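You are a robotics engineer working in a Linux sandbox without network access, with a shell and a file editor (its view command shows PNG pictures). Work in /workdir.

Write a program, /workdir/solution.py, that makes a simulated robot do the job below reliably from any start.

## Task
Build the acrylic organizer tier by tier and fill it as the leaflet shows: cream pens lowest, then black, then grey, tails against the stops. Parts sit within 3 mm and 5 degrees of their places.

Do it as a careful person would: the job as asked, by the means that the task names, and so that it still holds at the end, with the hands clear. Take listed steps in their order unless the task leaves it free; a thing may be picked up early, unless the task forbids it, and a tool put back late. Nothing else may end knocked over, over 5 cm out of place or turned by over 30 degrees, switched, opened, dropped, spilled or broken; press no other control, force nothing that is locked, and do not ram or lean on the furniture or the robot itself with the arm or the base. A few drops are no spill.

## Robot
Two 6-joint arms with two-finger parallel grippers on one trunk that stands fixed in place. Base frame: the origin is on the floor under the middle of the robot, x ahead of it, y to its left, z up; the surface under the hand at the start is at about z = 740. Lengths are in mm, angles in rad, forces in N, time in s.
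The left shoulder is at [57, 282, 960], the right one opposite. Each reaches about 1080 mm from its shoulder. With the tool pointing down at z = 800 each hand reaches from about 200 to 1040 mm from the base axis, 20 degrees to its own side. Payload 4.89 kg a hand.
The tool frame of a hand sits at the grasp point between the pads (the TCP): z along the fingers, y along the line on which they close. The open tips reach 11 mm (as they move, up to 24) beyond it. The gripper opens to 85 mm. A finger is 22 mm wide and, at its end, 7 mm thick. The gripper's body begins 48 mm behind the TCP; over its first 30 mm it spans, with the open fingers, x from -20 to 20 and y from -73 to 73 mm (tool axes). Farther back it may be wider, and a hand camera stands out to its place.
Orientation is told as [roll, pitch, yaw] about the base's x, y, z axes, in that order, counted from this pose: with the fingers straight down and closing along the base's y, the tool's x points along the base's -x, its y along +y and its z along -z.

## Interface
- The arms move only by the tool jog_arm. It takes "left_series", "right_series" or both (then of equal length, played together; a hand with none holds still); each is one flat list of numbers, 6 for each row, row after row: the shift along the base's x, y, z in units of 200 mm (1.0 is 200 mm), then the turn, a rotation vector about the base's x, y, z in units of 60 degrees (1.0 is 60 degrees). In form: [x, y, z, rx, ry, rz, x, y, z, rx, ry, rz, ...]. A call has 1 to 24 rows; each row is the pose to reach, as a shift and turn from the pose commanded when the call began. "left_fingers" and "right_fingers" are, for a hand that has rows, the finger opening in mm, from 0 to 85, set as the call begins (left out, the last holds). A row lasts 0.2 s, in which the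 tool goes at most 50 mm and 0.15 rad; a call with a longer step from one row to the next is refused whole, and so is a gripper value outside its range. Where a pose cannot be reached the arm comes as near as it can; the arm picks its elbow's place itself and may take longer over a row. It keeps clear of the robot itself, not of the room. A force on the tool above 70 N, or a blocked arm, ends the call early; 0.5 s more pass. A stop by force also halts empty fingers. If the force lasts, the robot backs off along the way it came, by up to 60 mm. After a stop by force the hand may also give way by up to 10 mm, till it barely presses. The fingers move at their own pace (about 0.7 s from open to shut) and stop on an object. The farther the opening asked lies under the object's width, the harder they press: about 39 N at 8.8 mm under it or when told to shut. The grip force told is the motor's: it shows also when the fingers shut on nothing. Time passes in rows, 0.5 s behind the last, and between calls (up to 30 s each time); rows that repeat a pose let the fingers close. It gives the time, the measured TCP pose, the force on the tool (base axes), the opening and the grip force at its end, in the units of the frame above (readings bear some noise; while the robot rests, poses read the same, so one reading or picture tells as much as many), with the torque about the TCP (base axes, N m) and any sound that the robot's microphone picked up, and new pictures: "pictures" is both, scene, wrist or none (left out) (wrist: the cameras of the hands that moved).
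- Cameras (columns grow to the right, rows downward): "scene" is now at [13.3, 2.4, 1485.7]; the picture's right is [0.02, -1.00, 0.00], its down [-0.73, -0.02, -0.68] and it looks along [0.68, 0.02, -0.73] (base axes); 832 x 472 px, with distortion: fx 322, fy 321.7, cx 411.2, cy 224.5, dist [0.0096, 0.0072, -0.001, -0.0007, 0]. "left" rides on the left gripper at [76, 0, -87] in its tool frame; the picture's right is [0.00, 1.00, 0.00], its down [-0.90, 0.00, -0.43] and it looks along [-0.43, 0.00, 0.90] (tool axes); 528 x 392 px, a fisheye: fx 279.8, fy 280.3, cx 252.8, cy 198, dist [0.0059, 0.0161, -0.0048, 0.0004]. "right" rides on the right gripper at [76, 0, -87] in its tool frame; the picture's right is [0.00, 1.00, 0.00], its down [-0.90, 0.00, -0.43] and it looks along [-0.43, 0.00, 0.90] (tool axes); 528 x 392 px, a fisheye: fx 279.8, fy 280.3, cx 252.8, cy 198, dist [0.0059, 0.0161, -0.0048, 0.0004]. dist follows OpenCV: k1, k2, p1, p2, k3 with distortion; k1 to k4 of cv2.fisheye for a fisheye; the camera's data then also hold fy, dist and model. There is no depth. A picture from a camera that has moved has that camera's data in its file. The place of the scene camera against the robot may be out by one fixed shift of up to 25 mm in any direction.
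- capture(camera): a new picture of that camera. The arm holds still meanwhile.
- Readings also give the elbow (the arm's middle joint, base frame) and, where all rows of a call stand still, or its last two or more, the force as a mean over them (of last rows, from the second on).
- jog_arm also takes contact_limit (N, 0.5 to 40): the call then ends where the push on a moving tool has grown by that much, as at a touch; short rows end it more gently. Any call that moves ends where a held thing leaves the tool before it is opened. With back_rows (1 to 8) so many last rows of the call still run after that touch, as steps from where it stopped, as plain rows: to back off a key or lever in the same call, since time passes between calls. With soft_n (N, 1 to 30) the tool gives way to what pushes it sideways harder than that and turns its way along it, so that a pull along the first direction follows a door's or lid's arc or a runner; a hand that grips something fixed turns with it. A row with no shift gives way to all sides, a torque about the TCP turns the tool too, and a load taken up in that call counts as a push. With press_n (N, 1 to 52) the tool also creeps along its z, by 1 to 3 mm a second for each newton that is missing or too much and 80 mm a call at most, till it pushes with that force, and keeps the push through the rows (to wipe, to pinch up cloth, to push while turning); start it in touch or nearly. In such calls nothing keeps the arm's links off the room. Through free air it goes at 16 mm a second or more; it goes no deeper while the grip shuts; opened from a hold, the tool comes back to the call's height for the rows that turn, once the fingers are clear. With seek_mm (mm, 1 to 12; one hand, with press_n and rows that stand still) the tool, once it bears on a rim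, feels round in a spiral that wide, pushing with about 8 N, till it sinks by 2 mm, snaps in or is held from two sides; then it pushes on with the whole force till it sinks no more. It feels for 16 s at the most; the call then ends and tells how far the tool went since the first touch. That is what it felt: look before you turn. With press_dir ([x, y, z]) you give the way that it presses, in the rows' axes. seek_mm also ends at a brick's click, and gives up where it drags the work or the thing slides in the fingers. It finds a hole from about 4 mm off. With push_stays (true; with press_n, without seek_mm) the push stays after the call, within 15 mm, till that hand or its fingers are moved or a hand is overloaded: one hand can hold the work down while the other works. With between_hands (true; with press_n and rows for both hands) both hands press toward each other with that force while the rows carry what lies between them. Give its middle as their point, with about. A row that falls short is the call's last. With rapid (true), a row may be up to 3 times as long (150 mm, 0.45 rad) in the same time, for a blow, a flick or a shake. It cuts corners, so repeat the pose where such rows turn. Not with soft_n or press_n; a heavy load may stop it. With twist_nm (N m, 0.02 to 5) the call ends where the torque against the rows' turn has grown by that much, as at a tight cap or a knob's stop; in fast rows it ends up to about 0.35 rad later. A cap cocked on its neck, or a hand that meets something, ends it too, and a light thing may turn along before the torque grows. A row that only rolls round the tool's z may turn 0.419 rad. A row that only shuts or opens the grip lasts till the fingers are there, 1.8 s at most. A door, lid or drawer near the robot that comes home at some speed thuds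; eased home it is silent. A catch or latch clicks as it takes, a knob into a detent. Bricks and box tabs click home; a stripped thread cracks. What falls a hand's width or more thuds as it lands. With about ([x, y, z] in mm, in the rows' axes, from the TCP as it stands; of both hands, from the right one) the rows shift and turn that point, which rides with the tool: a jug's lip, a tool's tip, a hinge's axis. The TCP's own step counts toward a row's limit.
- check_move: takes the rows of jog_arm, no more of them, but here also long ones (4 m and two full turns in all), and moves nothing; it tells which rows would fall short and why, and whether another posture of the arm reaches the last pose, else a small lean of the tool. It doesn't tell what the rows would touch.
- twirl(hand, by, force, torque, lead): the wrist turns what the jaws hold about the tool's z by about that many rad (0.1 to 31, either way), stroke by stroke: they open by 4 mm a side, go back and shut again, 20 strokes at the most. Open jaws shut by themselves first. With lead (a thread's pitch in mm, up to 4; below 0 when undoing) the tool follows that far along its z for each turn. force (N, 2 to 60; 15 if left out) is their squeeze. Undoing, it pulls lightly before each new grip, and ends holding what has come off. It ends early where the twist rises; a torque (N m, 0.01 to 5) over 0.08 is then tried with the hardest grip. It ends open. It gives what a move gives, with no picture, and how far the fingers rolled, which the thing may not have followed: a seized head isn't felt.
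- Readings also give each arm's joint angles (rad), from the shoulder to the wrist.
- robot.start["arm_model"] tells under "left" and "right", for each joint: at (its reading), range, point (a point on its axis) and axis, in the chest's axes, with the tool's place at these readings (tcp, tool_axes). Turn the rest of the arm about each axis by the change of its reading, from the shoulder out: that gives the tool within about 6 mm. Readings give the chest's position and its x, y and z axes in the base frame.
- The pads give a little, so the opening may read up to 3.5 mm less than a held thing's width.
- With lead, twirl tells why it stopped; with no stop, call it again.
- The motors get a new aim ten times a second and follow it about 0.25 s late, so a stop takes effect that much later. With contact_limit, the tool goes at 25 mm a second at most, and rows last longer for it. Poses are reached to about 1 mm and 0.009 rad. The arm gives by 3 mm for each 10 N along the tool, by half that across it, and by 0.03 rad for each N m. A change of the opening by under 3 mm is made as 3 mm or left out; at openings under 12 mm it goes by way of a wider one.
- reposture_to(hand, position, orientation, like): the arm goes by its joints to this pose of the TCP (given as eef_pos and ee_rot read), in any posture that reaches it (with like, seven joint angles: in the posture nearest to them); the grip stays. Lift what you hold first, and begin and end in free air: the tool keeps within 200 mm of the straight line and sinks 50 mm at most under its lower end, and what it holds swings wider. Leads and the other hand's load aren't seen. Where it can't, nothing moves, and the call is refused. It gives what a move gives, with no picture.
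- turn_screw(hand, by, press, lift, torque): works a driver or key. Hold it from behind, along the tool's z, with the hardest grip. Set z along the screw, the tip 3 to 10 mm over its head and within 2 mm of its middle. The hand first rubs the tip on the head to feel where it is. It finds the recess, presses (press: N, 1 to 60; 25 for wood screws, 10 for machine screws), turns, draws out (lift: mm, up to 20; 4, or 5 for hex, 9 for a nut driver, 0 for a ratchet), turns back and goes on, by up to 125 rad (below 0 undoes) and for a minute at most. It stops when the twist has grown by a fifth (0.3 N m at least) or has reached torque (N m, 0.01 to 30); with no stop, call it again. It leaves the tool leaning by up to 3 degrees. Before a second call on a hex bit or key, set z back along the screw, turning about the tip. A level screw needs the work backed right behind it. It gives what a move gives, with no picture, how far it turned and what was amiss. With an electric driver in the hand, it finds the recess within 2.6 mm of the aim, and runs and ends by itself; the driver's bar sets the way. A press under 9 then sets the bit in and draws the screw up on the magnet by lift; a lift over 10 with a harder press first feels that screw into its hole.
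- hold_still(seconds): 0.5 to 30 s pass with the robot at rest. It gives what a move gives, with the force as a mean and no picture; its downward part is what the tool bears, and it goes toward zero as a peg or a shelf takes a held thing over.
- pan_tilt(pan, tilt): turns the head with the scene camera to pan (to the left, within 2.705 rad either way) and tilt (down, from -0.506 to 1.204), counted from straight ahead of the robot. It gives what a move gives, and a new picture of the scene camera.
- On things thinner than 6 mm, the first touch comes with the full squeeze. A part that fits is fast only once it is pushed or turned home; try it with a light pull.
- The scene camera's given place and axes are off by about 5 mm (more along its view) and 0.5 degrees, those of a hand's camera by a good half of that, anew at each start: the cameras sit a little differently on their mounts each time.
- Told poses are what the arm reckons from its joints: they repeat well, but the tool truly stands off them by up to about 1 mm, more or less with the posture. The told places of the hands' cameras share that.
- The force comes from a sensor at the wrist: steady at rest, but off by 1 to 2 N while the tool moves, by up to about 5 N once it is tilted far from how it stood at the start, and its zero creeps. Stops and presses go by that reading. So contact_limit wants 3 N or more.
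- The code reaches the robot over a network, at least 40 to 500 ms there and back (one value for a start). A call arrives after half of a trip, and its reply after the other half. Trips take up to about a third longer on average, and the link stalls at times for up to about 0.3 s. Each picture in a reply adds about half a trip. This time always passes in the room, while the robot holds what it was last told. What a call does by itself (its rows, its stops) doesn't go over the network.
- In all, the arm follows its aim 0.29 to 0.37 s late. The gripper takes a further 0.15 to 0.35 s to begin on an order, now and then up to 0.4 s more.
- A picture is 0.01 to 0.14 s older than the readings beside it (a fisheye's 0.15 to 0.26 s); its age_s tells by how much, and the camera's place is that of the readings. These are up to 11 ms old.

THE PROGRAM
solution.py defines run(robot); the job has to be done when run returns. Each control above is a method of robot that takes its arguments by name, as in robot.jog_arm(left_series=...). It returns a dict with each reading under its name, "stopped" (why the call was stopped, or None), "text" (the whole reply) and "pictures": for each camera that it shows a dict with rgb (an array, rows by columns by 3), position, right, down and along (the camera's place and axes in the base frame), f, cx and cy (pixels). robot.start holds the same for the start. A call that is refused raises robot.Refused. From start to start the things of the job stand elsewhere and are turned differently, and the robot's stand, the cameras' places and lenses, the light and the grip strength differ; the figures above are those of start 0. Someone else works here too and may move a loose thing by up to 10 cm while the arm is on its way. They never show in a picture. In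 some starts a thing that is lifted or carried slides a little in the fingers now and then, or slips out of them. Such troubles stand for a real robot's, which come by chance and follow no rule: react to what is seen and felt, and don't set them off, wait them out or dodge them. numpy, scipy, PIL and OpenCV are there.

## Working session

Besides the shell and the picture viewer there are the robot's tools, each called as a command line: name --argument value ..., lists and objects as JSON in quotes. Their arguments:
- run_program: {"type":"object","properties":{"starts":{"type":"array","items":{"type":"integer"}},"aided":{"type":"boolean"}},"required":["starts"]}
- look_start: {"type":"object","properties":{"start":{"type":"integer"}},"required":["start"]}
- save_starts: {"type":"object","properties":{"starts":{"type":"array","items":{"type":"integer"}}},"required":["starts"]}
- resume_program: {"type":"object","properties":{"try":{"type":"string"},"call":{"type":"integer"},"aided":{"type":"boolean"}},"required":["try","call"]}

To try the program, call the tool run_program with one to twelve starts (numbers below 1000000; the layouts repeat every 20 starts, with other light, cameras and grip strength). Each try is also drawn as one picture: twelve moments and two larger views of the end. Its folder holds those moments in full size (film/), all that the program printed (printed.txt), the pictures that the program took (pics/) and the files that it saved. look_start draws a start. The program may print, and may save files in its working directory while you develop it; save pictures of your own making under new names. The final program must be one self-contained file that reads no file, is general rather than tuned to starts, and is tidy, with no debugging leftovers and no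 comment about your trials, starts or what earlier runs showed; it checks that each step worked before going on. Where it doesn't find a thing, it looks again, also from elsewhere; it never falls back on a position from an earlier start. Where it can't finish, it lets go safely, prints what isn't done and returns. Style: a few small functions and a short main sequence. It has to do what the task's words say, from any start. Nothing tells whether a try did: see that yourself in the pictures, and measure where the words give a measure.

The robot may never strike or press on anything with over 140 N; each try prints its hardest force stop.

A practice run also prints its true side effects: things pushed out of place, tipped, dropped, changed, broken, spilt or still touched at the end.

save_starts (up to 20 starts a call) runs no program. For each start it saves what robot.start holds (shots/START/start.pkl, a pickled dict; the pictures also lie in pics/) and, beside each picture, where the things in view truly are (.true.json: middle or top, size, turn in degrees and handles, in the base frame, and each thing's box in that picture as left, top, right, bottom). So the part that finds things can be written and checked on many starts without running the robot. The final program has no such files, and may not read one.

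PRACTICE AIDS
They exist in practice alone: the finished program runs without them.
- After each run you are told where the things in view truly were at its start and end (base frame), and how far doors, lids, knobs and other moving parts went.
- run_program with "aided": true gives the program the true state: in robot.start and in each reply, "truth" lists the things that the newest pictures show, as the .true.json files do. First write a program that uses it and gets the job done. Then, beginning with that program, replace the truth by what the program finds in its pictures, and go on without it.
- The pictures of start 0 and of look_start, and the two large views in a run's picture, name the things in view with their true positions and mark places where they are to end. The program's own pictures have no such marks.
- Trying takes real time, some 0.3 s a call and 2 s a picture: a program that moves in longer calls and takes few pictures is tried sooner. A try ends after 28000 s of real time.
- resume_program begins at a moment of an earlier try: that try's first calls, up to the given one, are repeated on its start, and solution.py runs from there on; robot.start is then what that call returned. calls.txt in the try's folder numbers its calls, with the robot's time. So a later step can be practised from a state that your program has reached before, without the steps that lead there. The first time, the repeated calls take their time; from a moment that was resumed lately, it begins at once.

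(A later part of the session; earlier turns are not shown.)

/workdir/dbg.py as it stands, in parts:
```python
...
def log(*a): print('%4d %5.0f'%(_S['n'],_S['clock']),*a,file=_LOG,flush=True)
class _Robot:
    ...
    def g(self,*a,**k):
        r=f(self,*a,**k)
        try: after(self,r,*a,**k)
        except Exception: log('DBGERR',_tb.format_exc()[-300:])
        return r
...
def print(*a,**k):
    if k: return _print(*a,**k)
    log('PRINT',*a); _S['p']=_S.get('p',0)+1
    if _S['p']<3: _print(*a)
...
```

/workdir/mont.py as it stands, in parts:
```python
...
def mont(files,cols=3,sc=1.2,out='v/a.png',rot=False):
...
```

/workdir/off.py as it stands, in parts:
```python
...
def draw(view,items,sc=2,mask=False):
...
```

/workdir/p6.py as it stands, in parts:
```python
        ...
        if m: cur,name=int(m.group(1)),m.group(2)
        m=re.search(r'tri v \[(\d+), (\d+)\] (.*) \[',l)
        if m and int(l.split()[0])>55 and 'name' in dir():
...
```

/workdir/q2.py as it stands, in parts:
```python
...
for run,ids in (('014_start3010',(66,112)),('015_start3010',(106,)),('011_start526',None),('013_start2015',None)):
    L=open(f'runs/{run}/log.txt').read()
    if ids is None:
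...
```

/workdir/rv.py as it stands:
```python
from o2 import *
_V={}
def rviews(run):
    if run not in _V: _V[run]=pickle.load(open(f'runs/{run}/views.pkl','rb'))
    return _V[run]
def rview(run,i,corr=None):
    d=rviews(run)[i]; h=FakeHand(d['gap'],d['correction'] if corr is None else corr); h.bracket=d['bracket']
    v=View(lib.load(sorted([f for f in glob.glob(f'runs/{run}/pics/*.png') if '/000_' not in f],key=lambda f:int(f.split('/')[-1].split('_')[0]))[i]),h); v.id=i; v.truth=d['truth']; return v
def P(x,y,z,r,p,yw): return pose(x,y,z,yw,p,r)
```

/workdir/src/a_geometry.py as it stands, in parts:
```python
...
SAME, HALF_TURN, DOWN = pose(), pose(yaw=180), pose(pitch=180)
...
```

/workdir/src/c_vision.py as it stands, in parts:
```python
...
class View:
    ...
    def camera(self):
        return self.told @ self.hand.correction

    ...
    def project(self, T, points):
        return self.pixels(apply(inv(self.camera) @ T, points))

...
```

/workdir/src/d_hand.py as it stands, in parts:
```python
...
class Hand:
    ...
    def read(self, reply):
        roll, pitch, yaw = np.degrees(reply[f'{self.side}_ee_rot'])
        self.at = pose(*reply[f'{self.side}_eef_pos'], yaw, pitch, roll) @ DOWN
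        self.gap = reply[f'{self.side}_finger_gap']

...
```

run_program --starts '[3010,3001,3003,3006]' --aided true

```text
start 3010: the program ran to its end; ended at 1450 s after 679 calls; force stops 0; side effects: none; picture: runs/016_start3010/film.png
truly, at the start (base frame, mm): organizer base middle [479.0, 64.0, 760.0], turned 7.0 degrees; sign pen middle [470.0, -282.0, 756.0], turned 92.0 degrees; sign pen middle [623.0, -193.0, 756.0], turned -88.0 degrees; sign pen middle [627.0, -333.0, 756.0], turned 92.0 degrees; sign pen middle [468.0, -226.0, 756.0], turned 92.0 degrees; acrylic riser middle [464.0, 281.0, 769.0], turned -97.0 degrees; acrylic riser middle [599.0, 264.0, 769.0], turned -97.0 degrees; acrylic pen rest middle [477.0, 389.0, 757.0], turned -97.0 degrees; technical pen middle [467.0, -198.0, 756.0], turned 92.0 degrees; technical pen middle [624.0, -249.0, 756.0], turned 92.0 degrees; technical pen middle [471.0, -310.0, 756.0], turned -88.0 degrees; technical pen middle [626.0, -305.0, 756.0], turned 92.0 degrees; acrylic riser middle [459.0, 246.0, 769.0], turned -97.0 degrees; acrylic riser middle [594.0, 229.0, 769.0], turned -97.0 degrees; acrylic pen rest middle [612.0, 371.0, 757.0], turned -97.0 degrees; calligraphy pen middle [469.0, -254.0, 756.0], turned 92.0 degrees
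truly, at the end (base frame, mm): organizer base middle [479.0, 64.0, 760.0], turned 7.0 degrees; sign pen middle [470.0, -282.0, 756.0], turned 92.0 degrees; sign pen middle [623.0, -193.0, 756.0], turned -88.0 degrees; sign pen middle [627.0, -333.0, 756.0], turned 92.0 degrees; sign pen middle [468.0, -226.0, 756.0], turned 92.0 degrees; acrylic riser middle [410.0, 56.0, 825.0], turned -173.0 degrees; acrylic riser middle [549.0, 72.0, 825.0], turned -173.0 degrees; acrylic pen rest middle [480.0, 64.0, 809.0], turned 7.0 degrees; technical pen middle [467.0, -198.0, 756.0], turned 92.0 degrees; technical pen middle [624.0, -249.0, 756.0], turned 92.0 degrees; technical pen middle [471.0, -310.0, 756.0], turned -88.0 degrees; technical pen middle [626.0, -305.0, 756.0], turned 92.0 degrees; acrylic riser middle [410.0, 55.0, 783.0], turned -173.0 degrees; acrylic riser middle [549.0, 72.0, 783.0], turned -173.0 degrees; acrylic pen rest middle [480.0, 64.0, 851.0], turned 7.0 degrees; calligraphy pen middle [469.0, -254.0, 756.0], turned 92.0 degrees
Not done: wood rail at [ 70.   0. 102.] on the base.

start 3001: the program ran to its end; ended at 1464 s after 524 calls; force stops 0; side effects: none; picture: runs/016_start3001/film.png
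truly, at the start (base frame, mm): organizer base middle [506.0, 180.0, 760.0], turned 23.0 degrees; sign pen middle [450.0, -131.0, 756.0], turned 87.0 degrees; sign pen middle [610.0, -56.0, 756.0], turned -93.0 degrees; sign pen middle [602.0, -196.0, 756.0], turned 87.0 degrees; sign pen middle [453.0, -75.0, 756.0], turned 87.0 degrees; acrylic riser middle [482.0, 411.0, 769.0], turned -89.0 degrees; acrylic riser middle [618.0, 412.0, 769.0], turned -89.0 degrees; acrylic pen rest middle [481.0, 519.0, 757.0], turned -89.0 degrees; technical pen middle [455.0, -47.0, 756.0], turned 87.0 degrees; technical pen middle [607.0, -112.0, 756.0], turned 87.0 degrees; technical pen middle [448.0, -159.0, 756.0], turned -93.0 degrees; technical pen middle [604.0, -168.0, 756.0], turned 87.0 degrees; acrylic riser middle [483.0, 375.0, 769.0], turned -89.0 degrees; acrylic riser middle [619.0, 376.0, 769.0], turned -89.0 degrees; acrylic pen rest middle [617.0, 520.0, 757.0], turned -89.0 degrees; calligraphy pen middle [451.0, -103.0, 756.0], turned 87.0 degrees
truly, at the end (base frame, mm): organizer base middle [506.0, 180.0, 760.0], turned 23.0 degrees; sign pen middle [450.0, -131.0, 756.0], turned 87.0 degrees; sign pen middle [610.0, -56.0, 756.0], turned -93.0 degrees; sign pen middle [602.0, -196.0, 756.0], turned 87.0 degrees; sign pen middle [453.0, -75.0, 756.0], turned 87.0 degrees; acrylic riser middle [571.0, 207.0, 825.0], turned -158.0 degrees; acrylic riser middle [441.0, 153.0, 825.0], turned -158.0 degrees; acrylic pen rest middle [481.0, 519.0, 757.0], turned -89.0 degrees; technical pen middle [455.0, -47.0, 756.0], turned 87.0 degrees; technical pen middle [607.0, -112.0, 756.0], turned 87.0 degrees; technical pen middle [448.0, -159.0, 756.0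], turned -93.0 degrees; technical pen middle [604.0, -168.0, 756.0], turned 87.0 degrees; acrylic riser middle [441.0, 153.0, 783.0], turned -157.0 degrees; acrylic riser middle [570.0, 207.0, 783.0], turned -157.0 degrees; acrylic pen rest middle [506.0, 180.0, 809.0], turned 23.0 degrees; calligraphy pen middle [451.0, -103.0, 756.0], turned 87.0 degrees
Not done: acrylic pen rest at [ 0.  0. 98.] on the base.
Not done: wood rail at [-70.   0. 102.] on the base.

start 3003: the program ran to its end; ended at 2277 s after 837 calls; force stops 1, the hardest at 70 N; side effects: none; picture: runs/016_start3003/film.png
truly, at the start (base frame, mm): organizer base middle [476.0, 123.0, 760.0], turned -76.0 degrees; sign pen middle [452.0, -168.0, 756.0], turned 86.0 degrees; sign pen middle [614.0, -96.0, 756.0], turned -94.0 degrees; sign pen middle [604.0, -235.0, 756.0], turned 86.0 degrees; sign pen middle [456.0, -113.0, 756.0], turned 86.0 degrees; acrylic riser middle [455.0, 377.0, 769.0], turned -95.0 degrees; acrylic riser middle [591.0, 365.0, 769.0], turned -95.0 degrees; acrylic pen rest middle [465.0, 484.0, 757.0], turned -95.0 degrees; technical pen middle [458.0, -85.0, 756.0], turned 86.0 degrees; technical pen middle [610.0, -152.0, 756.0], turned 86.0 degrees; technical pen middle [450.0, -196.0, 756.0], turned -94.0 degrees; technical pen middle [606.0, -207.0, 756.0], turned 86.0 degrees; acrylic riser middle [452.0, 341.0, 769.0], turned -95.0 degrees; acrylic riser middle [588.0, 329.0, 769.0], turned -95.0 degrees; acrylic pen rest middle [601.0, 472.0, 757.0], turned -95.0 degrees; calligraphy pen middle [454.0, -141.0, 756.0], turned 86.0 degrees
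truly, at the end (base frame, mm): organizer base middle [418.0, 96.0, 760.0], turned -47.0 degrees; sign pen middle [452.0, -168.0, 756.0], turned 86.0 degrees; sign pen middle [614.0, -96.0, 756.0], turned -94.0 degrees; sign pen middle [604.0, -235.0, 756.0], turned 86.0 degrees; sign pen middle [456.0, -113.0, 756.0], turned 86.0 degrees; acrylic riser middle [466.0, 44.0, 825.0], turned 133.0 degrees; acrylic riser middle [370.0, 146.0, 825.0], turned 133.0 degrees; acrylic pen rest middle [418.0, 95.0, 851.0], turned -47.0 degrees; technical pen middle [458.0, -85.0, 756.0], turned 86.0 degrees; technical pen middle [610.0, -152.0, 756.0], turned 86.0 degrees; technical pen middle [450.0, -196.0, 756.0], turned -94.0 degrees; technical pen middle [606.0, -207.0, 756.0], turned 86.0 degrees; acrylic riser middle [370.0, 146.0, 783.0], turned -47.0 degrees; acrylic riser middle [466.0, 45.0, 783.0], turned 133.0 degrees; acrylic pen rest middle [418.0, 96.0, 809.0], turned -47.0 degrees; calligraphy pen middle [454.0, -141.0, 756.0], turned 86.0 degrees
Stopped: no loose wood rail was found.
Not done: wood rail at [ 70.   0. 102.] on the base.

start 3006: the program ran to its end; ended at 1440 s after 533 calls; force stops 0; side effects: none; picture: runs/016_start3006/film.png
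truly, at the start (base frame, mm): organizer base middle [568.0, 161.0, 760.0], turned -90.0 degrees; sign pen middle [498.0, -148.0, 756.0], turned 90.0 degrees; sign pen middle [654.0, -63.0, 756.0], turned -90.0 degrees; sign pen middle [655.0, -203.0, 756.0], turned 90.0 degrees; sign pen middle [498.0, -92.0, 756.0], turned 90.0 degrees; acrylic riser middle [527.0, 367.0, 769.0], turned -90.0 degrees; acrylic riser middle [663.0, 367.0, 769.0], turned -90.0 degrees; acrylic pen rest middle [527.0, 475.0, 757.0], turned -90.0 degrees; technical pen middle [498.0, -64.0, 756.0], turned 90.0 degrees; technical pen middle [654.0, -119.0, 756.0], turned 90.0 degrees; technical pen middle [499.0, -176.0, 756.0], turned -90.0 degrees; technical pen middle [655.0, -175.0, 756.0], turned 90.0 degrees; acrylic riser middle [527.0, 331.0, 769.0], turned -90.0 degrees; acrylic riser middle [663.0, 331.0, 769.0], turned -90.0 degrees; acrylic pen rest middle [663.0, 475.0, 757.0], turned -90.0 degrees; calligraphy pen middle [498.0, -120.0, 756.0], turned 90.0 degrees
truly, at the end (base frame, mm): organizer base middle [568.0, 161.0, 760.0], turned -89.0 degrees; sign pen middle [498.0, -148.0, 756.0], turned 90.0 degrees; sign pen middle [654.0, -63.0, 756.0], turned -90.0 degrees; sign pen middle [655.0, -203.0, 756.0], turned 90.0 degrees; sign pen middle [498.0, -92.0, 756.0], turned 90.0 degrees; acrylic riser middle [553.0, 278.0, 769.0], turned -92.0 degrees; acrylic riser middle [663.0, 367.0, 769.0], turned -90.0 degrees; acrylic pen rest middle [527.0, 475.0, 757.0], turned -90.0 degrees; technical pen middle [498.0, -64.0, 756.0], turned 90.0 degrees; technical pen middle [654.0, -119.0, 756.0], turned 90.0 degrees; technical pen middle [499.0, -176.0, 756.0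], turned -90.0 degrees; technical pen middle [655.0, -175.0, 756.0], turned 90.0 degrees; acrylic riser middle [567.0, 231.0, 783.0], turned -89.0 degrees; acrylic riser middle [568.0, 91.0, 783.0], turned 91.0 degrees; acrylic pen rest middle [568.0, 160.0, 809.0], turned -89.0 degrees; calligraphy pen middle [498.0, -120.0, 756.0], turned 90.0 degrees
Not done: acrylic riser at [-70.   0.  60.] on the base.
Not done: acrylic riser at [70.  0. 60.] on the base.
```

```bash
cd /workdir; cat > lg.sh <<'E'
#!/bin/sh
# lg.sh run from-pattern lines
awk "/$2/,0" runs/$1/log.txt | grep -v -E "survey|inhand|hover|  sits|STOP touch|loose v.*\[\]|stray v.*\[\]" | cut -c1-${4:-170} | head -${3:-30}
E
chmod +x lg.sh; for s in 3010 3001; do echo == $s; ./lg.sh 016_start$s DROPPLAN 44; done
```

```text
== 3010
  40   136 DROPPLAN {3: 0.2797896519931382}
  44   141       TRUTH acrylic riser [410.0, 56.0, 810.0] -172.0 0
  46   146   seat -0.2 -0.4 1.3 -0.2 -0.3 -0.1 11.9 stops 1
  51   152       TRUTH acrylic riser [410.0, 55.0, 783.0] -173.0 0
  53   154 STEP 1 acrylic riser real 178
  55   157   loose v 19 l [(595, 227, 744, 0.7), (600, 263, 744, 0.61), (464, 281, 743, 0.77), (535, 272, 743, 0.44)]
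  60   171   tri v [20, 21] 594.6 229.2 744.0 0.1 -0.3 82.5 [0.77, 0.87]
  65   178   pick l 11.9 0.4 0.0 29.2 180.0 0.3 90.0
  69   183       TRUTH acrylic riser [549.0, 73.0, 811.0] -173.0 0
  71   188   seat -0.0 -0.0 -0.1 0.1 0.1 0.0 11.9 stops 1
  76   195       TRUTH acrylic riser [549.0, 73.0, 783.0] -173.0 0
  78   197 STEP 2 acrylic pen rest real 211
  80   200   loose v 26 l [(477, 392, 744, 0.4)]
  85   210   tri v [27, 28] 478.1 389.4 744.7 0.2 0.3 -97.4 [0.69, 0.79]
  90   217   pick l 11.9 -0.0 40.1 29.3 -179.8 -0.4 180.0
  94   224       TRUTH acrylic pen rest [480.0, 64.0, 828.0] 7.0 0
  97   228       TRUTH acrylic pen rest [480.0, 64.0, 809.0] 7.0 0
  97   228   slide 7.75 z 834.3
  97   228   seat 0.1 -0.4 8.9 0.2 0.3 -0.1 11.9 stops 1
 103   235 STEP 3 acrylic riser real 236
 105   237   loose v 34 l [(599, 264, 743, 0.77), (464, 282, 743, 0.63)]
 110   250   tri v [35, 36] 599.7 264.8 743.2 -0.4 -0.4 82.6 [0.75, 0.87]
 115   257   pick l 11.9 0.5 0.0 29.5 179.6 0.4 90.0
 119   262   !!!FORCED DROP riser 0.28 541.4 199.6 878.4 -180.0 -0.3 149.0 0.0
 119   262   !!!SEAT FAILED 145.4 127.4 48.7 -0.0 -0.4 52.3 0.0 stops 0
 121   265       TRUTH acrylic riser [467.0, 313.0, 750.0] 77.0 90
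 121   265       TRUTH acrylic riser [551.0, 260.0, 755.0] -94.0 79
 123   267 STEP 3 acrylic riser real 256
 125   269   stray v 40 l [('riser', '408.9 70.5 800.1 0.0 -0.0 6.1', 0.39), ('fallen riser', '467.5 309.1 741.5 -1.3 -5.2 82.9', 0.78), ('fallen riser', '549.6 253.8 751
 129   309   tri v [41, 42] 402.6 52.1 800.5 0.4 -0.3 6.9 [0.34, 0.0]
 129   309   !!!REJECT 408.9 70.5 800.1 0.0 -0.0 6.1
 135   321   tri v [43, 44] 467.1 306.8 743.3 -1.4 4.1 83.5 [0.77, 0.78]
 140   329   pick l 38.3 52.6 0.0 26.4 179.9 0.0 -90.0
 148   347       TRUTH acrylic riser [500.0, 150.0, 957.0] 92.0 44
 148   347       TRUTH acrylic riser [553.0, 261.0, 750.0] 93.0 90
 153   356       TRUTH acrylic riser [491.0, 29.0, 891.0] 90.0 0
 155   358       TRUTH acrylic riser [490.0, 99.0, 890.0] 90.0 0
 155   358   hand_over [('479.5 419.7 1000.2 180.0 0.1 179.9', 44.9), ('490.2 99.8 895.7 -180.0 0.1 -179.7', 11.9)] -0.1 0.0 29.1 -179.9 0.0 -90.0
 158   363       TRUTH acrylic riser [410.0, 55.0, 852.0] -173.0 0
 160   368   seat 0.3 -0.1 1.1 -0.0 -0.1 -0.1 11.9 stops 2
 165   374       TRUTH acrylic riser [410.0, 55.0, 825.0] -173.0 0
 167   376 STEP 4 acrylic riser real 362
 173   390   loose v 53 l [(601, -196, 744, 0.38)]
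 183   413   tri v [56, 57] 541.6 -190.3 743.6 0.3 -0.1 93.1 [0.29, 0.17]
== 3001
  42   148 DROPPLAN {0: 0.015686830272252584}
  46   154   !!!FORCED DROP riser 0.02 480.2 365.4 844.9 179.9 0.0 177.0 0.0
  46   154   !!!SEAT FAILED 118.6 180.5 57.8 0.1 -0.2 64.2 0.0 stops 0
  48   157       TRUTH acrylic riser [480.0, 365.0, 769.0] -93.0 0
  50   159 STEP 0 acrylic riser real 174
  52   162   stray v 18 l [('fallen riser', '513.6 98.4 863.6 -9.7 26.2 -108.5', 0.57), ('fallen riser', '464.7 340.0 809.9 3.9 2.7 86.5', 0.52), ('fallen riser', '624.1 
  52   162   loose v 18 l [(479, 364, 744, 0.84), (617, 374, 744, 0.77), (617, 410, 743, 0.72), (481, 410, 743, 0.79), (547, 409, 743, 0.42)]
  60   208   !!!REJECT 513.6 98.4 863.6 -9.7 26.2 -108.5
  69   228   !!!REJECT 464.7 340.0 809.9 3.9 2.7 86.5
  75   243   tri v [25, 26] 627.1 388.1 765.5 0.4 -2.5 90.1 [0.48, 0.52]
  75   243   !!!REJECT 624.1 389.0 761.1 3.2 -11.9 89.6
  81   259   tri v [27, 28] 479.4 365.7 744.1 -0.1 -0.2 86.2 [0.77, 0.87]
  85   267   !!!PICK FAILED l 27.4 None
  85   267 STEP 0 acrylic riser real 263
  88   270   stray v 29 l [('fallen riser', '506.4 107.8 870.9 -10.7 27.3 -109.8', 0.5), ('fallen riser', '416.7 465.3 853.2 0.9 5.7 180.0', 0.48), ('fallen riser', '470.
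  88   270   loose v 29 l [(479, 364, 744, 0.84), (618, 374, 743, 0.74), (618, 410, 744, 0.73), (481, 410, 743, 0.76)]
  96   316   !!!REJECT 506.4 107.8 870.9 -10.7 27.3 -109.8
 104   333   !!!REJECT 416.7 465.3 853.2 0.9 5.7 180.0
 110   350   tri v [36, 37] 473.8 352.1 781.9 20.3 -16.9 86.1 [0.46, 0.08]
 110   350   !!!REJECT 470.1 352.4 782.1 9.2 -0.2 86.6
 116   367   tri v [38, 39] 479.6 365.9 744.1 -0.0 -0.2 86.2 [0.82, 0.88]
 120   374   !!!PICK FAILED l 26.6 None
 120   374 STEP 0 acrylic riser real 355
 124   383   stray v 40 l [('fallen riser', '509.9 110.5 874.1 -7.5 28.4 -105.0', 0.57), ('fallen riser', '526.4 62.6 844.2 -1.2 -3.4 -95.3', 0.42)]
 124   383   loose v 40 l [(479, 364, 744, 0.84), (618, 374, 744, 0.74), (618, 410, 744, 0.71), (481, 409, 743, 0.79)]
 132   429   !!!REJECT 509.9 110.5 874.1 -7.5 28.4 -105.0
 134   431   !!!REJECT 526.4 62.6 844.2 -1.2 -3.4 -95.3
 146   457   tri v [47, 48] 479.2 365.5 744.5 0.3 0.0 86.2 [0.79, 0.9]
 150   465   !!!PICK FAILED l 27.8 None
 150   465 STEP 0 acrylic riser real 441
 153   468   stray v 49 l [('fallen riser', '463.1 339.8 812.0 3.5 5.5 86.7', 0.53), ('fallen riser', '508.3 114.4 876.1 -6.5 28.9 -103.2', 0.5), ('fallen riser', '412.1 
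 153   468   loose v 49 l [(479, 364, 744, 0.83), (617, 374, 743, 0.75), (617, 410, 743, 0.75), (481, 410, 743, 0.78), (552, 410, 743, 0.45)]
 156   506   !!!REJECT 463.1 339.8 812.0 3.5 5.5 86.7
 166   528   !!!REJECT 508.3 114.4 876.1 -6.5 28.9 -103.2
 175   547   !!!REJECT 412.1 454.9 875.9 11.6 11.7 179.4
 181   565   tri v [57, 58] 479.7 366.0 744.5 0.1 -0.3 86.2 [0.81, 0.87]
 185   573   !!!PICK FAILED l 27.4 None
 185   573 STEP 0 acrylic riser real 527
 189   581   stray v 59 l [('fallen riser', '511.3 108.9 872.2 -3.9 28.6 -99.4', 0.5), ('fallen riser', '470.9 393.3 792.9 -8.3 0.2 -87.6', 0.44), ('fallen riser', '526.4
 189   581   loose v 59 l [(479, 364, 744, 0.83), (618, 374, 744, 0.74), (618, 410, 744, 0.73), (481, 409, 743, 0.79), (553, 410, 744, 0.46)]
 197   627   !!!REJECT 511.3 108.9 872.2 -3.9 28.6 -99.4
 206   644   !!!REJECT 470.9 393.3 792.9 -8.3 0.2 -87.6
 215   662   !!!REJECT 526.4 62.7 843.9 -1.1 -3.4 -95.1
 227   689   tri v [71, 72] 479.4 365.4 744.0 0.1 -0.1 86.2 [0.8, 0.87]
```

```bash
cd /workdir; grep -E "STOP|PICK" runs/016_start3001/log.txt | head -8 | cut -c1-120; for s in 3003 3006; do echo == $s; ./lg.sh 016_start$s FORCED 400 | grep -v -E "REJECT|loose v|stray v|tri v" | head -42; done; echo; ./lg.sh 016_start3010 "STEP 4" 400 | grep -v -E "REJECT|loose v|stray v|tri v" | head -40
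```

```text
  83   263    STOP touch [479.7, 365.5, 785.3] 20.4 [0.4, 1.2, 0.6]
  85   267   !!!PICK FAILED l 27.4 None
 118   371    STOP touch [481.1, 365.6, 785.5] 20.0 [-0.3, -0.3, -0.2]
 120   374   !!!PICK FAILED l 26.6 None
 148   461    STOP touch [479.6, 365.5, 785.7] 20.4 [-0.1, 0.1, -0.1]
 150   465   !!!PICK FAILED l 27.8 None
 183   569    STOP touch [481.2, 365.5, 785.4] 20.0 [0.5, 0.1, -1.0]
 185   573   !!!PICK FAILED l 27.4 None
== 3003
  46   151   !!!FORCED DROP riser 0.66 456.9 241.0 845.1 179.9 0.4 67.5 0.0
  46   151   !!!SEAT FAILED -48.5 9.9 58.0 0.1 0.3 53.3 0.0 stops 0
  48   153       TRUTH acrylic riser [428.0, 256.0, 754.0] 85.0 86
  50   155 STEP 0 acrylic riser real 177
  61   205   pick l 38.0 -52.2 -0.0 24.9 -179.9 0.0 -90.0
  69   222       TRUTH acrylic riser [501.0, 149.0, 957.0] -90.0 45
  75   233       TRUTH acrylic riser [487.0, 88.0, 834.0] -90.0 1
  79   237       TRUTH acrylic riser [487.0, 157.0, 834.0] -90.0 1
  79   237   hand_over [('480.0 419.5 999.5 -179.9 -0.2 -179.9', 44.9), ('486.0 157.9 839.5 180.0 0.1 179.6', 12.0)] 0.1 0.0 29.7 -179.7 0.0 -90.0
  83   241       TRUTH acrylic riser [460.0, 192.0, 810.0] -76.0 0
  86   246       TRUTH acrylic riser [459.0, 192.0, 790.0] -76.0 0
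  86   246   slide 0.0 z 795.5
  90   250   slide 0.0 z 796.6
  94   255   slide 0.0 z 796.6
  98   260   slide 0.0 z 796.9
 102   264   slide 0.0 z 795.7
 106   269   slide 0.0 z 795.9
 109   275   seat -0.1 -1.0 1.0 -0.1 -0.0 -0.3 12.0 stops 7
 114   281       TRUTH acrylic riser [459.0, 192.0, 783.0] -76.0 0
 116   283 STEP 1 acrylic riser real 281
 134   320   pick l 12.0 0.3 0.0 29.3 -179.8 -0.1 90.0
 138   328       TRUTH acrylic riser [493.0, 56.0, 810.0] 104.0 0
 140   334   seat 0.5 -0.3 0.2 0.2 -0.2 0.0 12.0 stops 1
 145   340       TRUTH acrylic riser [493.0, 56.0, 783.0] 104.0 0
 147   343 STEP 2 acrylic pen rest real 315
 160   368   pick l 12.0 0.5 40.1 29.0 180.0 -0.4 -180.0
 164   374       TRUTH acrylic pen rest [476.0, 124.0, 837.0] -76.0 0
 166   380   seat 0.2 0.6 0.5 0.0 -0.1 0.1 12.0 stops 1
 170   385       TRUTH acrylic pen rest [477.0, 124.0, 809.0] -76.0 0
 172   387 STEP 3 acrylic riser real 340
 184   413   pick l 12.0 -0.2 0.0 29.5 -180.0 -0.2 90.0
 188   420       TRUTH acrylic riser [460.0, 192.0, 853.0] 104.0 0
 190   426   seat 0.0 -0.4 0.3 0.1 -0.0 0.0 12.0 stops 1
 195   433       TRUTH acrylic riser [459.0, 192.0, 825.0] 104.0 0
 197   435 STEP 4 acrylic riser real 372
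 210   465   pick l 12.0 0.6 0.0 29.0 179.9 -0.1 90.0
 214   473       TRUTH acrylic riser [494.0, 56.0, 853.0] 104.0 0
 217   478       TRUTH acrylic riser [494.0, 56.0, 831.0] 104.0 0
 217   478   slide 0.25 z 835.7
 221   483   slide 0.25 z 835.9
 225   487   slide 0.25 z 837.4
 229   492   slide 0.25 z 837.4
== 3006
 142   326   !!!FORCED DROP riser 0.62 553.2 275.2 876.9 -179.8 -0.1 -179.4 0.0
 142   326   !!!SEAT FAILED 46.0 12.3 47.9 0.3 0.2 -0.2 0.0 stops 0
 144   328       TRUTH acrylic riser [553.0, 278.0, 769.0] -92.0 0
 146   330 STEP 3 acrylic riser real 295
 179   423   !!!PICK FAILED l 27.3 None
 179   423 STEP 3 acrylic riser real 389
 213   520   !!!PICK FAILED l 26.7 None
 213   520 STEP 3 acrylic riser real 485
 242   606   !!!PICK FAILED r 27.3 None
 242   606 STEP 3 acrylic riser real 584
 280   708   !!!PICK FAILED l 27.3 None
 280   708 STEP 3 acrylic riser real 690
 309   796   !!!PICK FAILED r 26.7 None
 309   796 STEP 3 acrylic riser real 790
 335   880   !!!PICK FAILED l 26.7 None
 335   880 STEP 3 acrylic riser real 902
 364   967   !!!PICK FAILED r 27.3 None
 364   967 STEP 3 acrylic riser real 1014
 406  1080   !!!PICK FAILED l 26.7 None
 406  1080 STEP 3 acrylic riser real 1139
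 435  1168   !!!PICK FAILED r 26.5 None
 435  1168 STEP 3 acrylic riser real 1236
 475  1272   !!!PICK FAILED l 26.7 None
 475  1272 STEP 3 acrylic riser real 1331
 502  1352   !!!PICK FAILED r 27.3 None
 502  1352 STEP 3 acrylic riser real 1397
 530  1436   !!!PICK FAILED l 26.7 None
 532  1440 PRINT Not done: acrylic riser at [-70.   0.  60.] on the base.
 532  1440 PRINT Not done: acrylic riser at [70.  0. 60.] on the base.
 532  1440 PRINT Not done: acrylic pen rest at [ 0.  0. 98.] on the base.
 532  1440 PRINT Not done: wood rail at [-70.   0. 102.] on the base.
 532  1440 PRINT Not done: wood rail at [ 70.   0. 102.] on the base.
 532  1440 FINAL call(279.7,-74.9,16;179,90) sign(225.5,82.1,16;-1,90) sign(251.7,-74.4,16;179,90) sign(307.7,-75.4,16;179,90) sign(365.5,80.6,16;179,90) tech(223.7,-73.9
 532  1440 END real 1469

 167   376 STEP 4 acrylic riser real 362
 276   664   pick l 38.3 52.5 0.0 25.5 -179.8 0.0 90.0
 295   700   hand_over [('479.3 419.8 999.5 179.9 0.1 179.8', 44.9), ('490.5 99.4 896.4 179.8 -0.1 -179.8', 11.9)] 1.2 -0.0 29.2 179.7 0.0 -90.0
 299   706       TRUTH acrylic riser [548.0, 71.0, 847.0] -173.0 1
 302   711       TRUTH acrylic riser [548.0, 72.0, 825.0] -173.0 1
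 302   711   slide 7.5 z 836.1
 302   711   seat -0.4 -0.1 6.5 -0.3 -0.1 0.2 11.9 stops 1
 309   718 STEP 5 acrylic pen rest real 686
 327   748   pick l 11.9 -0.3 40.1 29.8 -179.5 -0.4 180.0
 331   754       TRUTH acrylic pen rest [480.0, 63.0, 879.0] 7.0 0
 333   759   seat -0.2 -0.8 -0.0 0.3 0.2 -0.1 11.9 stops 1
 337   764       TRUTH acrylic pen rest [480.0, 64.0, 851.0] 7.0 0
 339   766 STEP 6 wood rail real 712
 351   788   pick l 11.9 0.0 0.0 28.8 179.8 -0.2 90.0
 357   799   seat -0.6 -1.3 -1.1 -0.1 -0.0 -0.2 11.9 stops 1
 363   806 STEP 7 wood rail real 743
 378   839   !!!PICK FAILED l 26.7 None
 378   839 STEP 7 wood rail real 777
 410   902   !!!PICK FAILED l 26.4 None
 410   902 STEP 7 wood rail real 847
 476  1043   !!!PICK FAILED r 26.7 None
 476  1043 STEP 7 wood rail real 958
 522  1133   !!!PICK FAILED l 26.7 None
 522  1133 STEP 7 wood rail real 1040
 576  1246   !!!PICK FAILED r 27.1 None
 576  1246 STEP 7 wood rail real 1136
 608  1310   !!!PICK FAILED l 27.1 None
 608  1310 STEP 7 wood rail real 1191
 658  1410   !!!PICK FAILED r 26.7 None
 658  1410 STEP 7 wood rail real 1258
 676  1445   !!!PICK FAILED l 27.1 None
 678  1450 PRINT Not done: wood rail at [ 70.   0. 102.] on the base.
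 678  1450 FINAL call(-48.7,-314.4,16;85,90) sign(-51.1,-342.3,16;85,90) sign(-46.3,-286.5,16;85,90) sign(98.5,-412.1,16;85,90) sign(111.6,-272.6,16;-95,90) tech(-53.5,-3
 678  1450 END real 1286
```

```bash
cd /workdir; for s in 3006 3010; do grep -B3 "PICK FAILED" runs/016_start$s/log.txt | grep -E "tri|STOP" | head -6 | cut -c1-120; done; grep -n -B12 -A8 "!!!stopped" runs/016_start3003/log.txt | grep -v "stray v.*\[\]" | cut -c1-200 | head -50
```

```text
 175   416   tri v [53, 54] 551.6 277.2 744.9 0.2 -0.1 88.4 [0.76, 0.86]
 177   419    STOP touch [551.8, 276.9, 778.9] 20.5 [-0.1, -0.4, 2.1]
 209   513   tri v [65, 66] 552.1 277.3 743.5 -0.2 -0.3 88.4 [0.75, 0.87]
 211   516    STOP touch [552.8, 277.1, 778.6] 19.7 [-0.7, 0.1, 2.3]
 238   599   tri v [75, 76] 552.9 278.7 744.8 -0.3 -0.0 88.4 [0.74, 0.88]
 240   602    STOP touch [551.6, 279.1, 779.0] 20.0 [-0.4, -0.3, 1.1]
 374   832   tri v [120, 121] 588.4 203.7 736.8 0.8 -0.0 82.8 [0.44, 0.33]
 376   835    STOP touch [588.8, 203.7, 780.3] 19.5 [0.7, -0.8, 1.6]
 406   896   tri v [130, 131] 590.7 215.4 735.0 -0.0 0.2 82.0 [0.79, 0.34]
 408   899    STOP touch [591.1, 215.3, 780.3] 19.5 [0.7, -1.0, 1.6]
 472  1036   tri v [151, 152] 591.9 202.9 735.3 0.1 -0.7 83.1 [0.75, 0.35]
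 474  1039    STOP touch [592.8, 203.1, 780.4] 20.1 [-1.2, -0.3, 0.8]
161- 406   874   !!!REJECT 449.3 320.4 744.0 -0.0 0.0 85.2
162- 410   880   loose v 125 r []
163- 412   886   loose v 126 r []
164- 414   892   loose v 127 r []
165- 416   898   loose v 128 r []
166- 418   903   loose v 129 r []
167- 420   909   loose v 130 r []
168- 423   916   stray v 131 l [('rail', '464.8 230.1 842.1 0.0 0.0 104.4', 0.44), ('rail', '449.9 314.0 749.8 34.9 77.0 119.8', 0.9), ('rail', '446.2 316.6 800.5 -48.3 3.3 -95.3', 0.74)]
169- 423   916   loose v 131 l [(448, 318, 743, 0.58), (453, 328, 743, 0.56)]
170- 427   948   survey l v [132, 133] 476.6 124.5 740.2 0.0 0.0 -75.6 [0.73, 0.75]
171- 433   967   tri v [134, 135] 501.9 279.2 837.1 -0.3 0.1 84.7 [0.31, 0.22]
172- 433   967   !!!REJECT 464.8 230.1 842.1 0.0 0.0 104.4
173: 439   987    STOP !!!stopped in row 6 (left hand): the force on the tool passed its limit at 70 N (the readings are from after the stop); the commanded pose is n [457.6, 396.7, 811.6] 20.5 [1.1, 
174- 440   987   tri v [136, 137] 449.9 313.8 749.9 177.6 88.4 -97.5 [0.93, 0.81]
175- 440   987   !!!REJECT 449.9 314.0 749.8 34.9 77.0 119.8
176- 447  1002   tri v [138, 139] 438.9 320.4 837.9 -55.7 -10.2 -90.1 [0.28, 0.06]
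177- 447  1002   !!!REJECT 446.2 316.6 800.5 -48.3 3.3 -95.3
178- 453  1015   tri v [140, 141] 449.3 331.6 734.9 0.0 0.1 84.8 [0.61, 0.34]
179- 453  1015   !!!REJECT 448.1 318.3 744.0 -0.0 0.0 85.0
180- 459  1027   tri v [142, 143] 450.6 319.7 732.0 0.2 -0.3 84.8 [0.61, 0.32]
181- 459  1027   !!!REJECT 453.1 328.9 744.0 0.0 0.0 84.7
183- 462  1032   loose v 144 l [(452, 315, 743, 0.53), (450, 327, 744, 0.55)]
184- 467  1066   tri v [145, 146] 451.0 331.7 733.5 1.0 -0.1 84.8 [0.69, 0.12]
185- 467  1066   !!!REJECT 452.2 315.5 744.0 -0.0 -0.0 85.0
186- 473  1078   tri v [147, 148] 449.6 336.2 737.3 0.0 -0.0 81.3 [0.62, 0.22]
187- 473  1078   !!!REJECT 450.1 327.1 744.0 0.0 0.0 84.9
188- 476  1083   stray v 149 l [('rail', '451.8 332.9 743.9 2.1 -65.2 82.9', 0.88), ('rail', '449.6 314.4 739.4 -4.1 -47.5 -92.5', 0.78), ('rail', '459.7 213.2 825.8 8.0 44.7 -67.1', 0.78), ('rail', '
189- 476  1083   loose v 149 l [(453, 332, 743, 0.67)]
190: 483  1127    STOP !!!stopped in row 3 (left hand): the arm was blocked (hand on something outside); the commanded pose is now the measured one [447.5, 251.7, 917.8] 20.0 [0.5, 0.3, -1.9]
191- 484  1127       TRUTH organizer base [418.0, 96.0, 760.0] -47.0 0
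192- 484  1127       TRUTH acrylic riser [466.0, 44.0, 825.0] 133.0 0
193- 484  1127       TRUTH acrylic riser [370.0, 146.0, 825.0] 133.0 0
194- 484  1127       TRUTH acrylic pen rest [418.0, 95.0, 851.0] -47.0 0
195- 484  1127       TRUTH acrylic riser [370.0, 146.0, 783.0] -47.0 0
196- 484  1127       TRUTH acrylic riser [466.0, 45.0, 783.0] 133.0 0
197- 484  1127       TRUTH acrylic pen rest [418.0, 96.0, 809.0] -47.0 0
198- 484  1127   tri v [150, 151] 452.2 337.5 750.3 -168.7 -88.2 -106.6 [0.8, 0.81]
```

```bash
cd /workdir; cat > q4.py <<'E'
from rv import *
import re
ims=[]
for run in ('016_start3001','016_start3006','016_start3010'):
    L=open(f'runs/{run}/log.txt').read(); k=L.index('PICK FAILED'); a,b=map(int,re.findall(r'tri v \[(\d+), (\d+)\]',L[:k])[-1])
    ims+= [draw(rview(run,i),[],sc=1) for i in (a,b)]
mont(ims[::2]+ims[1::2],3,1)
E
python3 q4.py
```

```text
(no output)
```

View /workdir/v/a.png

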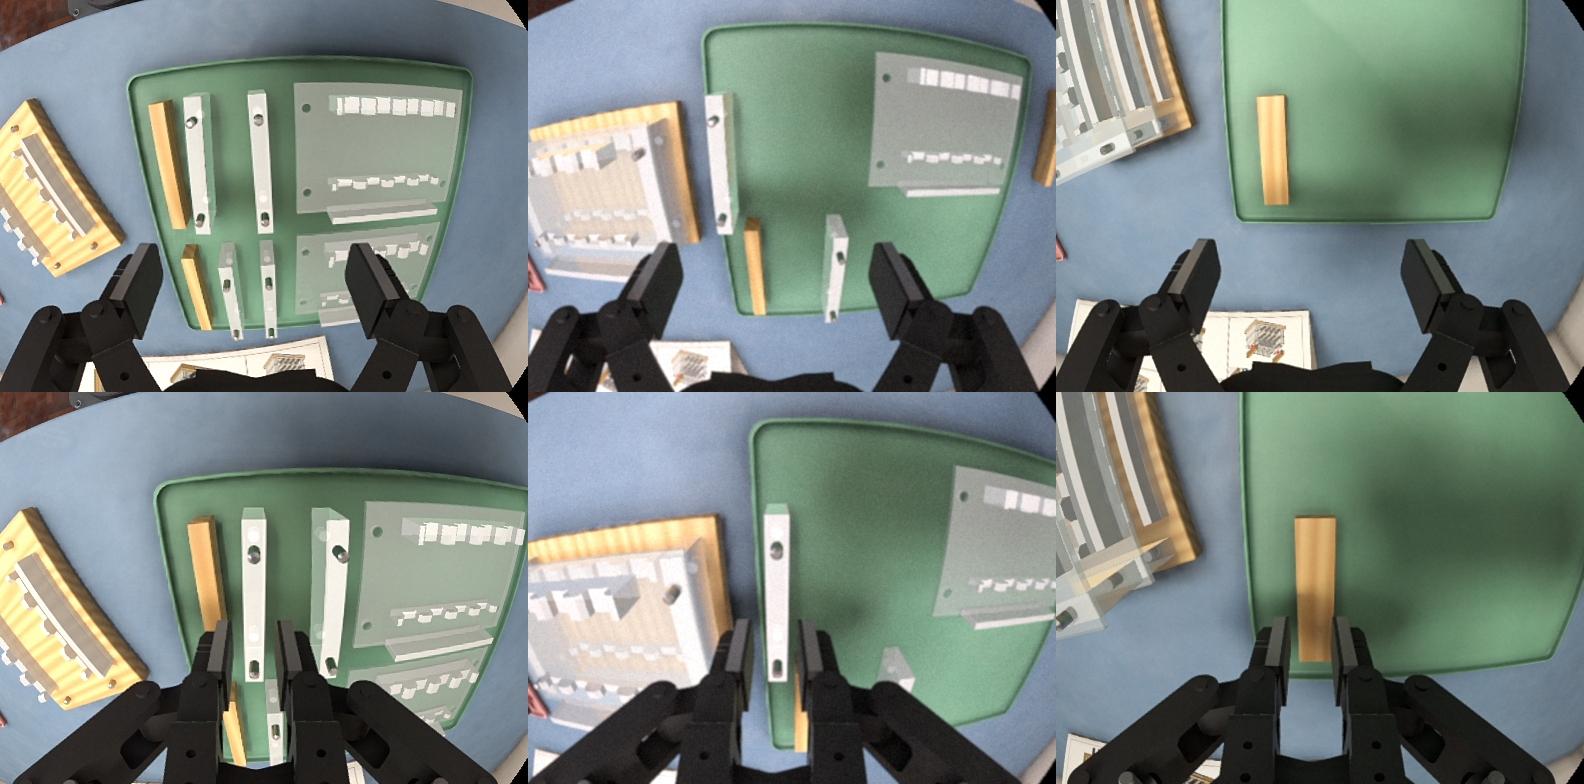

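```bash
cd /workdir; cat > q5.py <<'E'
from rv import *
ims=[]
for run,c,rng in (('016_start3010',(589,209,750),range(118,175)),('016_start3003',(450,322,750),range(112,153))):
    got=[]
    for i in rng:
        try: v=rview(run,i)
        except Exception: break
        d=v.camera[:3,3]-c; uv=v.project(SAME,np.array([c],float))[0]
        if 60<uv[0]<468 and 60<uv[1]<300 and norm(d)<330: got.append((d[1]/d[2],i,uv,norm(d),v))
    got.sort(key=lambda g:g[0])
    for s,i,uv,n,v in got[:3]+got[-3:]:
        h=int(60*280/n)+5; im=cv2.getRectSubPix(v.picture['rgb'][:,:,::-1].copy(),(2*h,2*h),tuple(map(float,uv))); im=cv2.resize(im,(260,260),interpolation=cv2.INTER_CUBIC)
        cv2.putText(im,'%d %.2f %d'%(i,s,n),(2,14),0,.5,(0,0,255),1); ims.append(im)
mont(ims,6,1)
E
python3 q5.py
```

```text
(no output)
```

View /workdir/v/a.png

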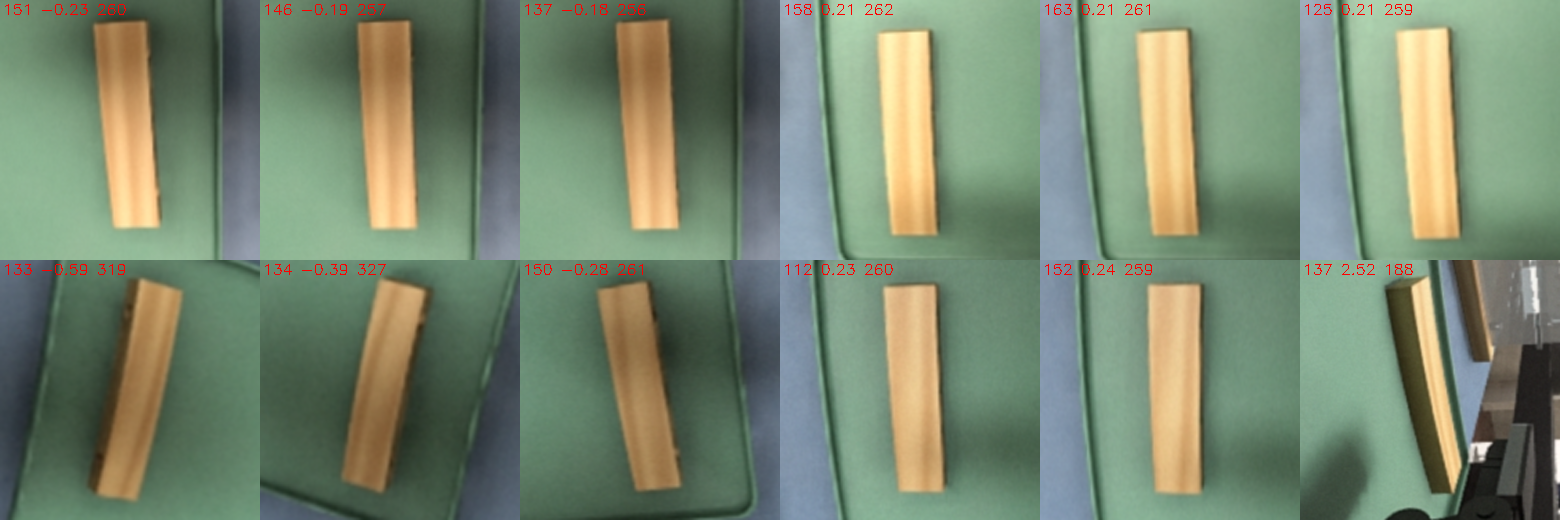

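```bash
cd /workdir; awk '/STEP 11 /,/STEP 12 /' runs/014_start3010/log.txt | grep -E "tri|pick|TRUTH|loose" | cut -c1-130; python3 - <<'E'
import re,glob
for r in sorted(glob.glob('/workdir/runs/016_*')):
    seen=set()
    for l in open(r+'/log.txt'):
        if 'stray v' in l:
            for n,p,s in re.findall(r"\('(fallen riser|pen rest)', '(.*?)', (\S+?)\)",l):
                v=list(map(float,p.split())); k=(n,)+tuple(int(x//25) for x in v[:3])
                if k not in seen and float(s)>.5: seen.add(k); print(r[-4:],n,p,s)
E
```

```text
 358   669   loose v 103 l  [(464, 295, 743, 0.6)]
 367   688   tri v [106, 107] 465.1 296.5 744.0 -0.3 0.5 87.7 [0.4, 0.34]
 372   696   pick l 11.9 -0.2 0.0 36.7 179.8 -0.5 90.0
 376   701       TRUTH acrylic riser [407.0, 56.0, 853.0] -172.0 1
 383   712       TRUTH acrylic riser [409.0, 55.0, 825.0] -172.0 0
3001 fallen riser 513.6 98.4 863.6 -9.7 26.2 -108.5 0.57
3001 fallen riser 464.7 340.0 809.9 3.9 2.7 86.5 0.52
3001 fallen riser 509.9 110.5 874.1 -7.5 28.4 -105.0 0.57
3003 fallen riser 432.4 252.9 747.9 -5.0 -2.1 141.9 0.75
3003 fallen riser 410.9 5.4 850.8 6.5 34.2 -85.0 0.53
3006 fallen riser 620.9 -20.8 807.7 -17.9 42.4 -118.3 0.52
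3006 fallen riser 479.3 17.7 839.9 1.9 31.6 -86.7 0.53
3006 fallen riser 475.8 422.1 826.3 -16.6 8.3 -179.9 0.51
3010 fallen riser 467.5 309.1 741.5 -1.3 -5.2 82.9 0.78
3010 fallen riser 549.6 253.8 751.1 1.4 -9.0 85.4 0.77
3010 fallen riser 565.7 -78.8 842.2 -15.9 37.3 -113.2 0.56
3010 fallen riser 551.0 254.9 751.3 3.6 -6.3 83.8 0.84
3010 fallen riser 584.0 -119.7 841.6 -1.7 -15.5 -89.5 0.51
```

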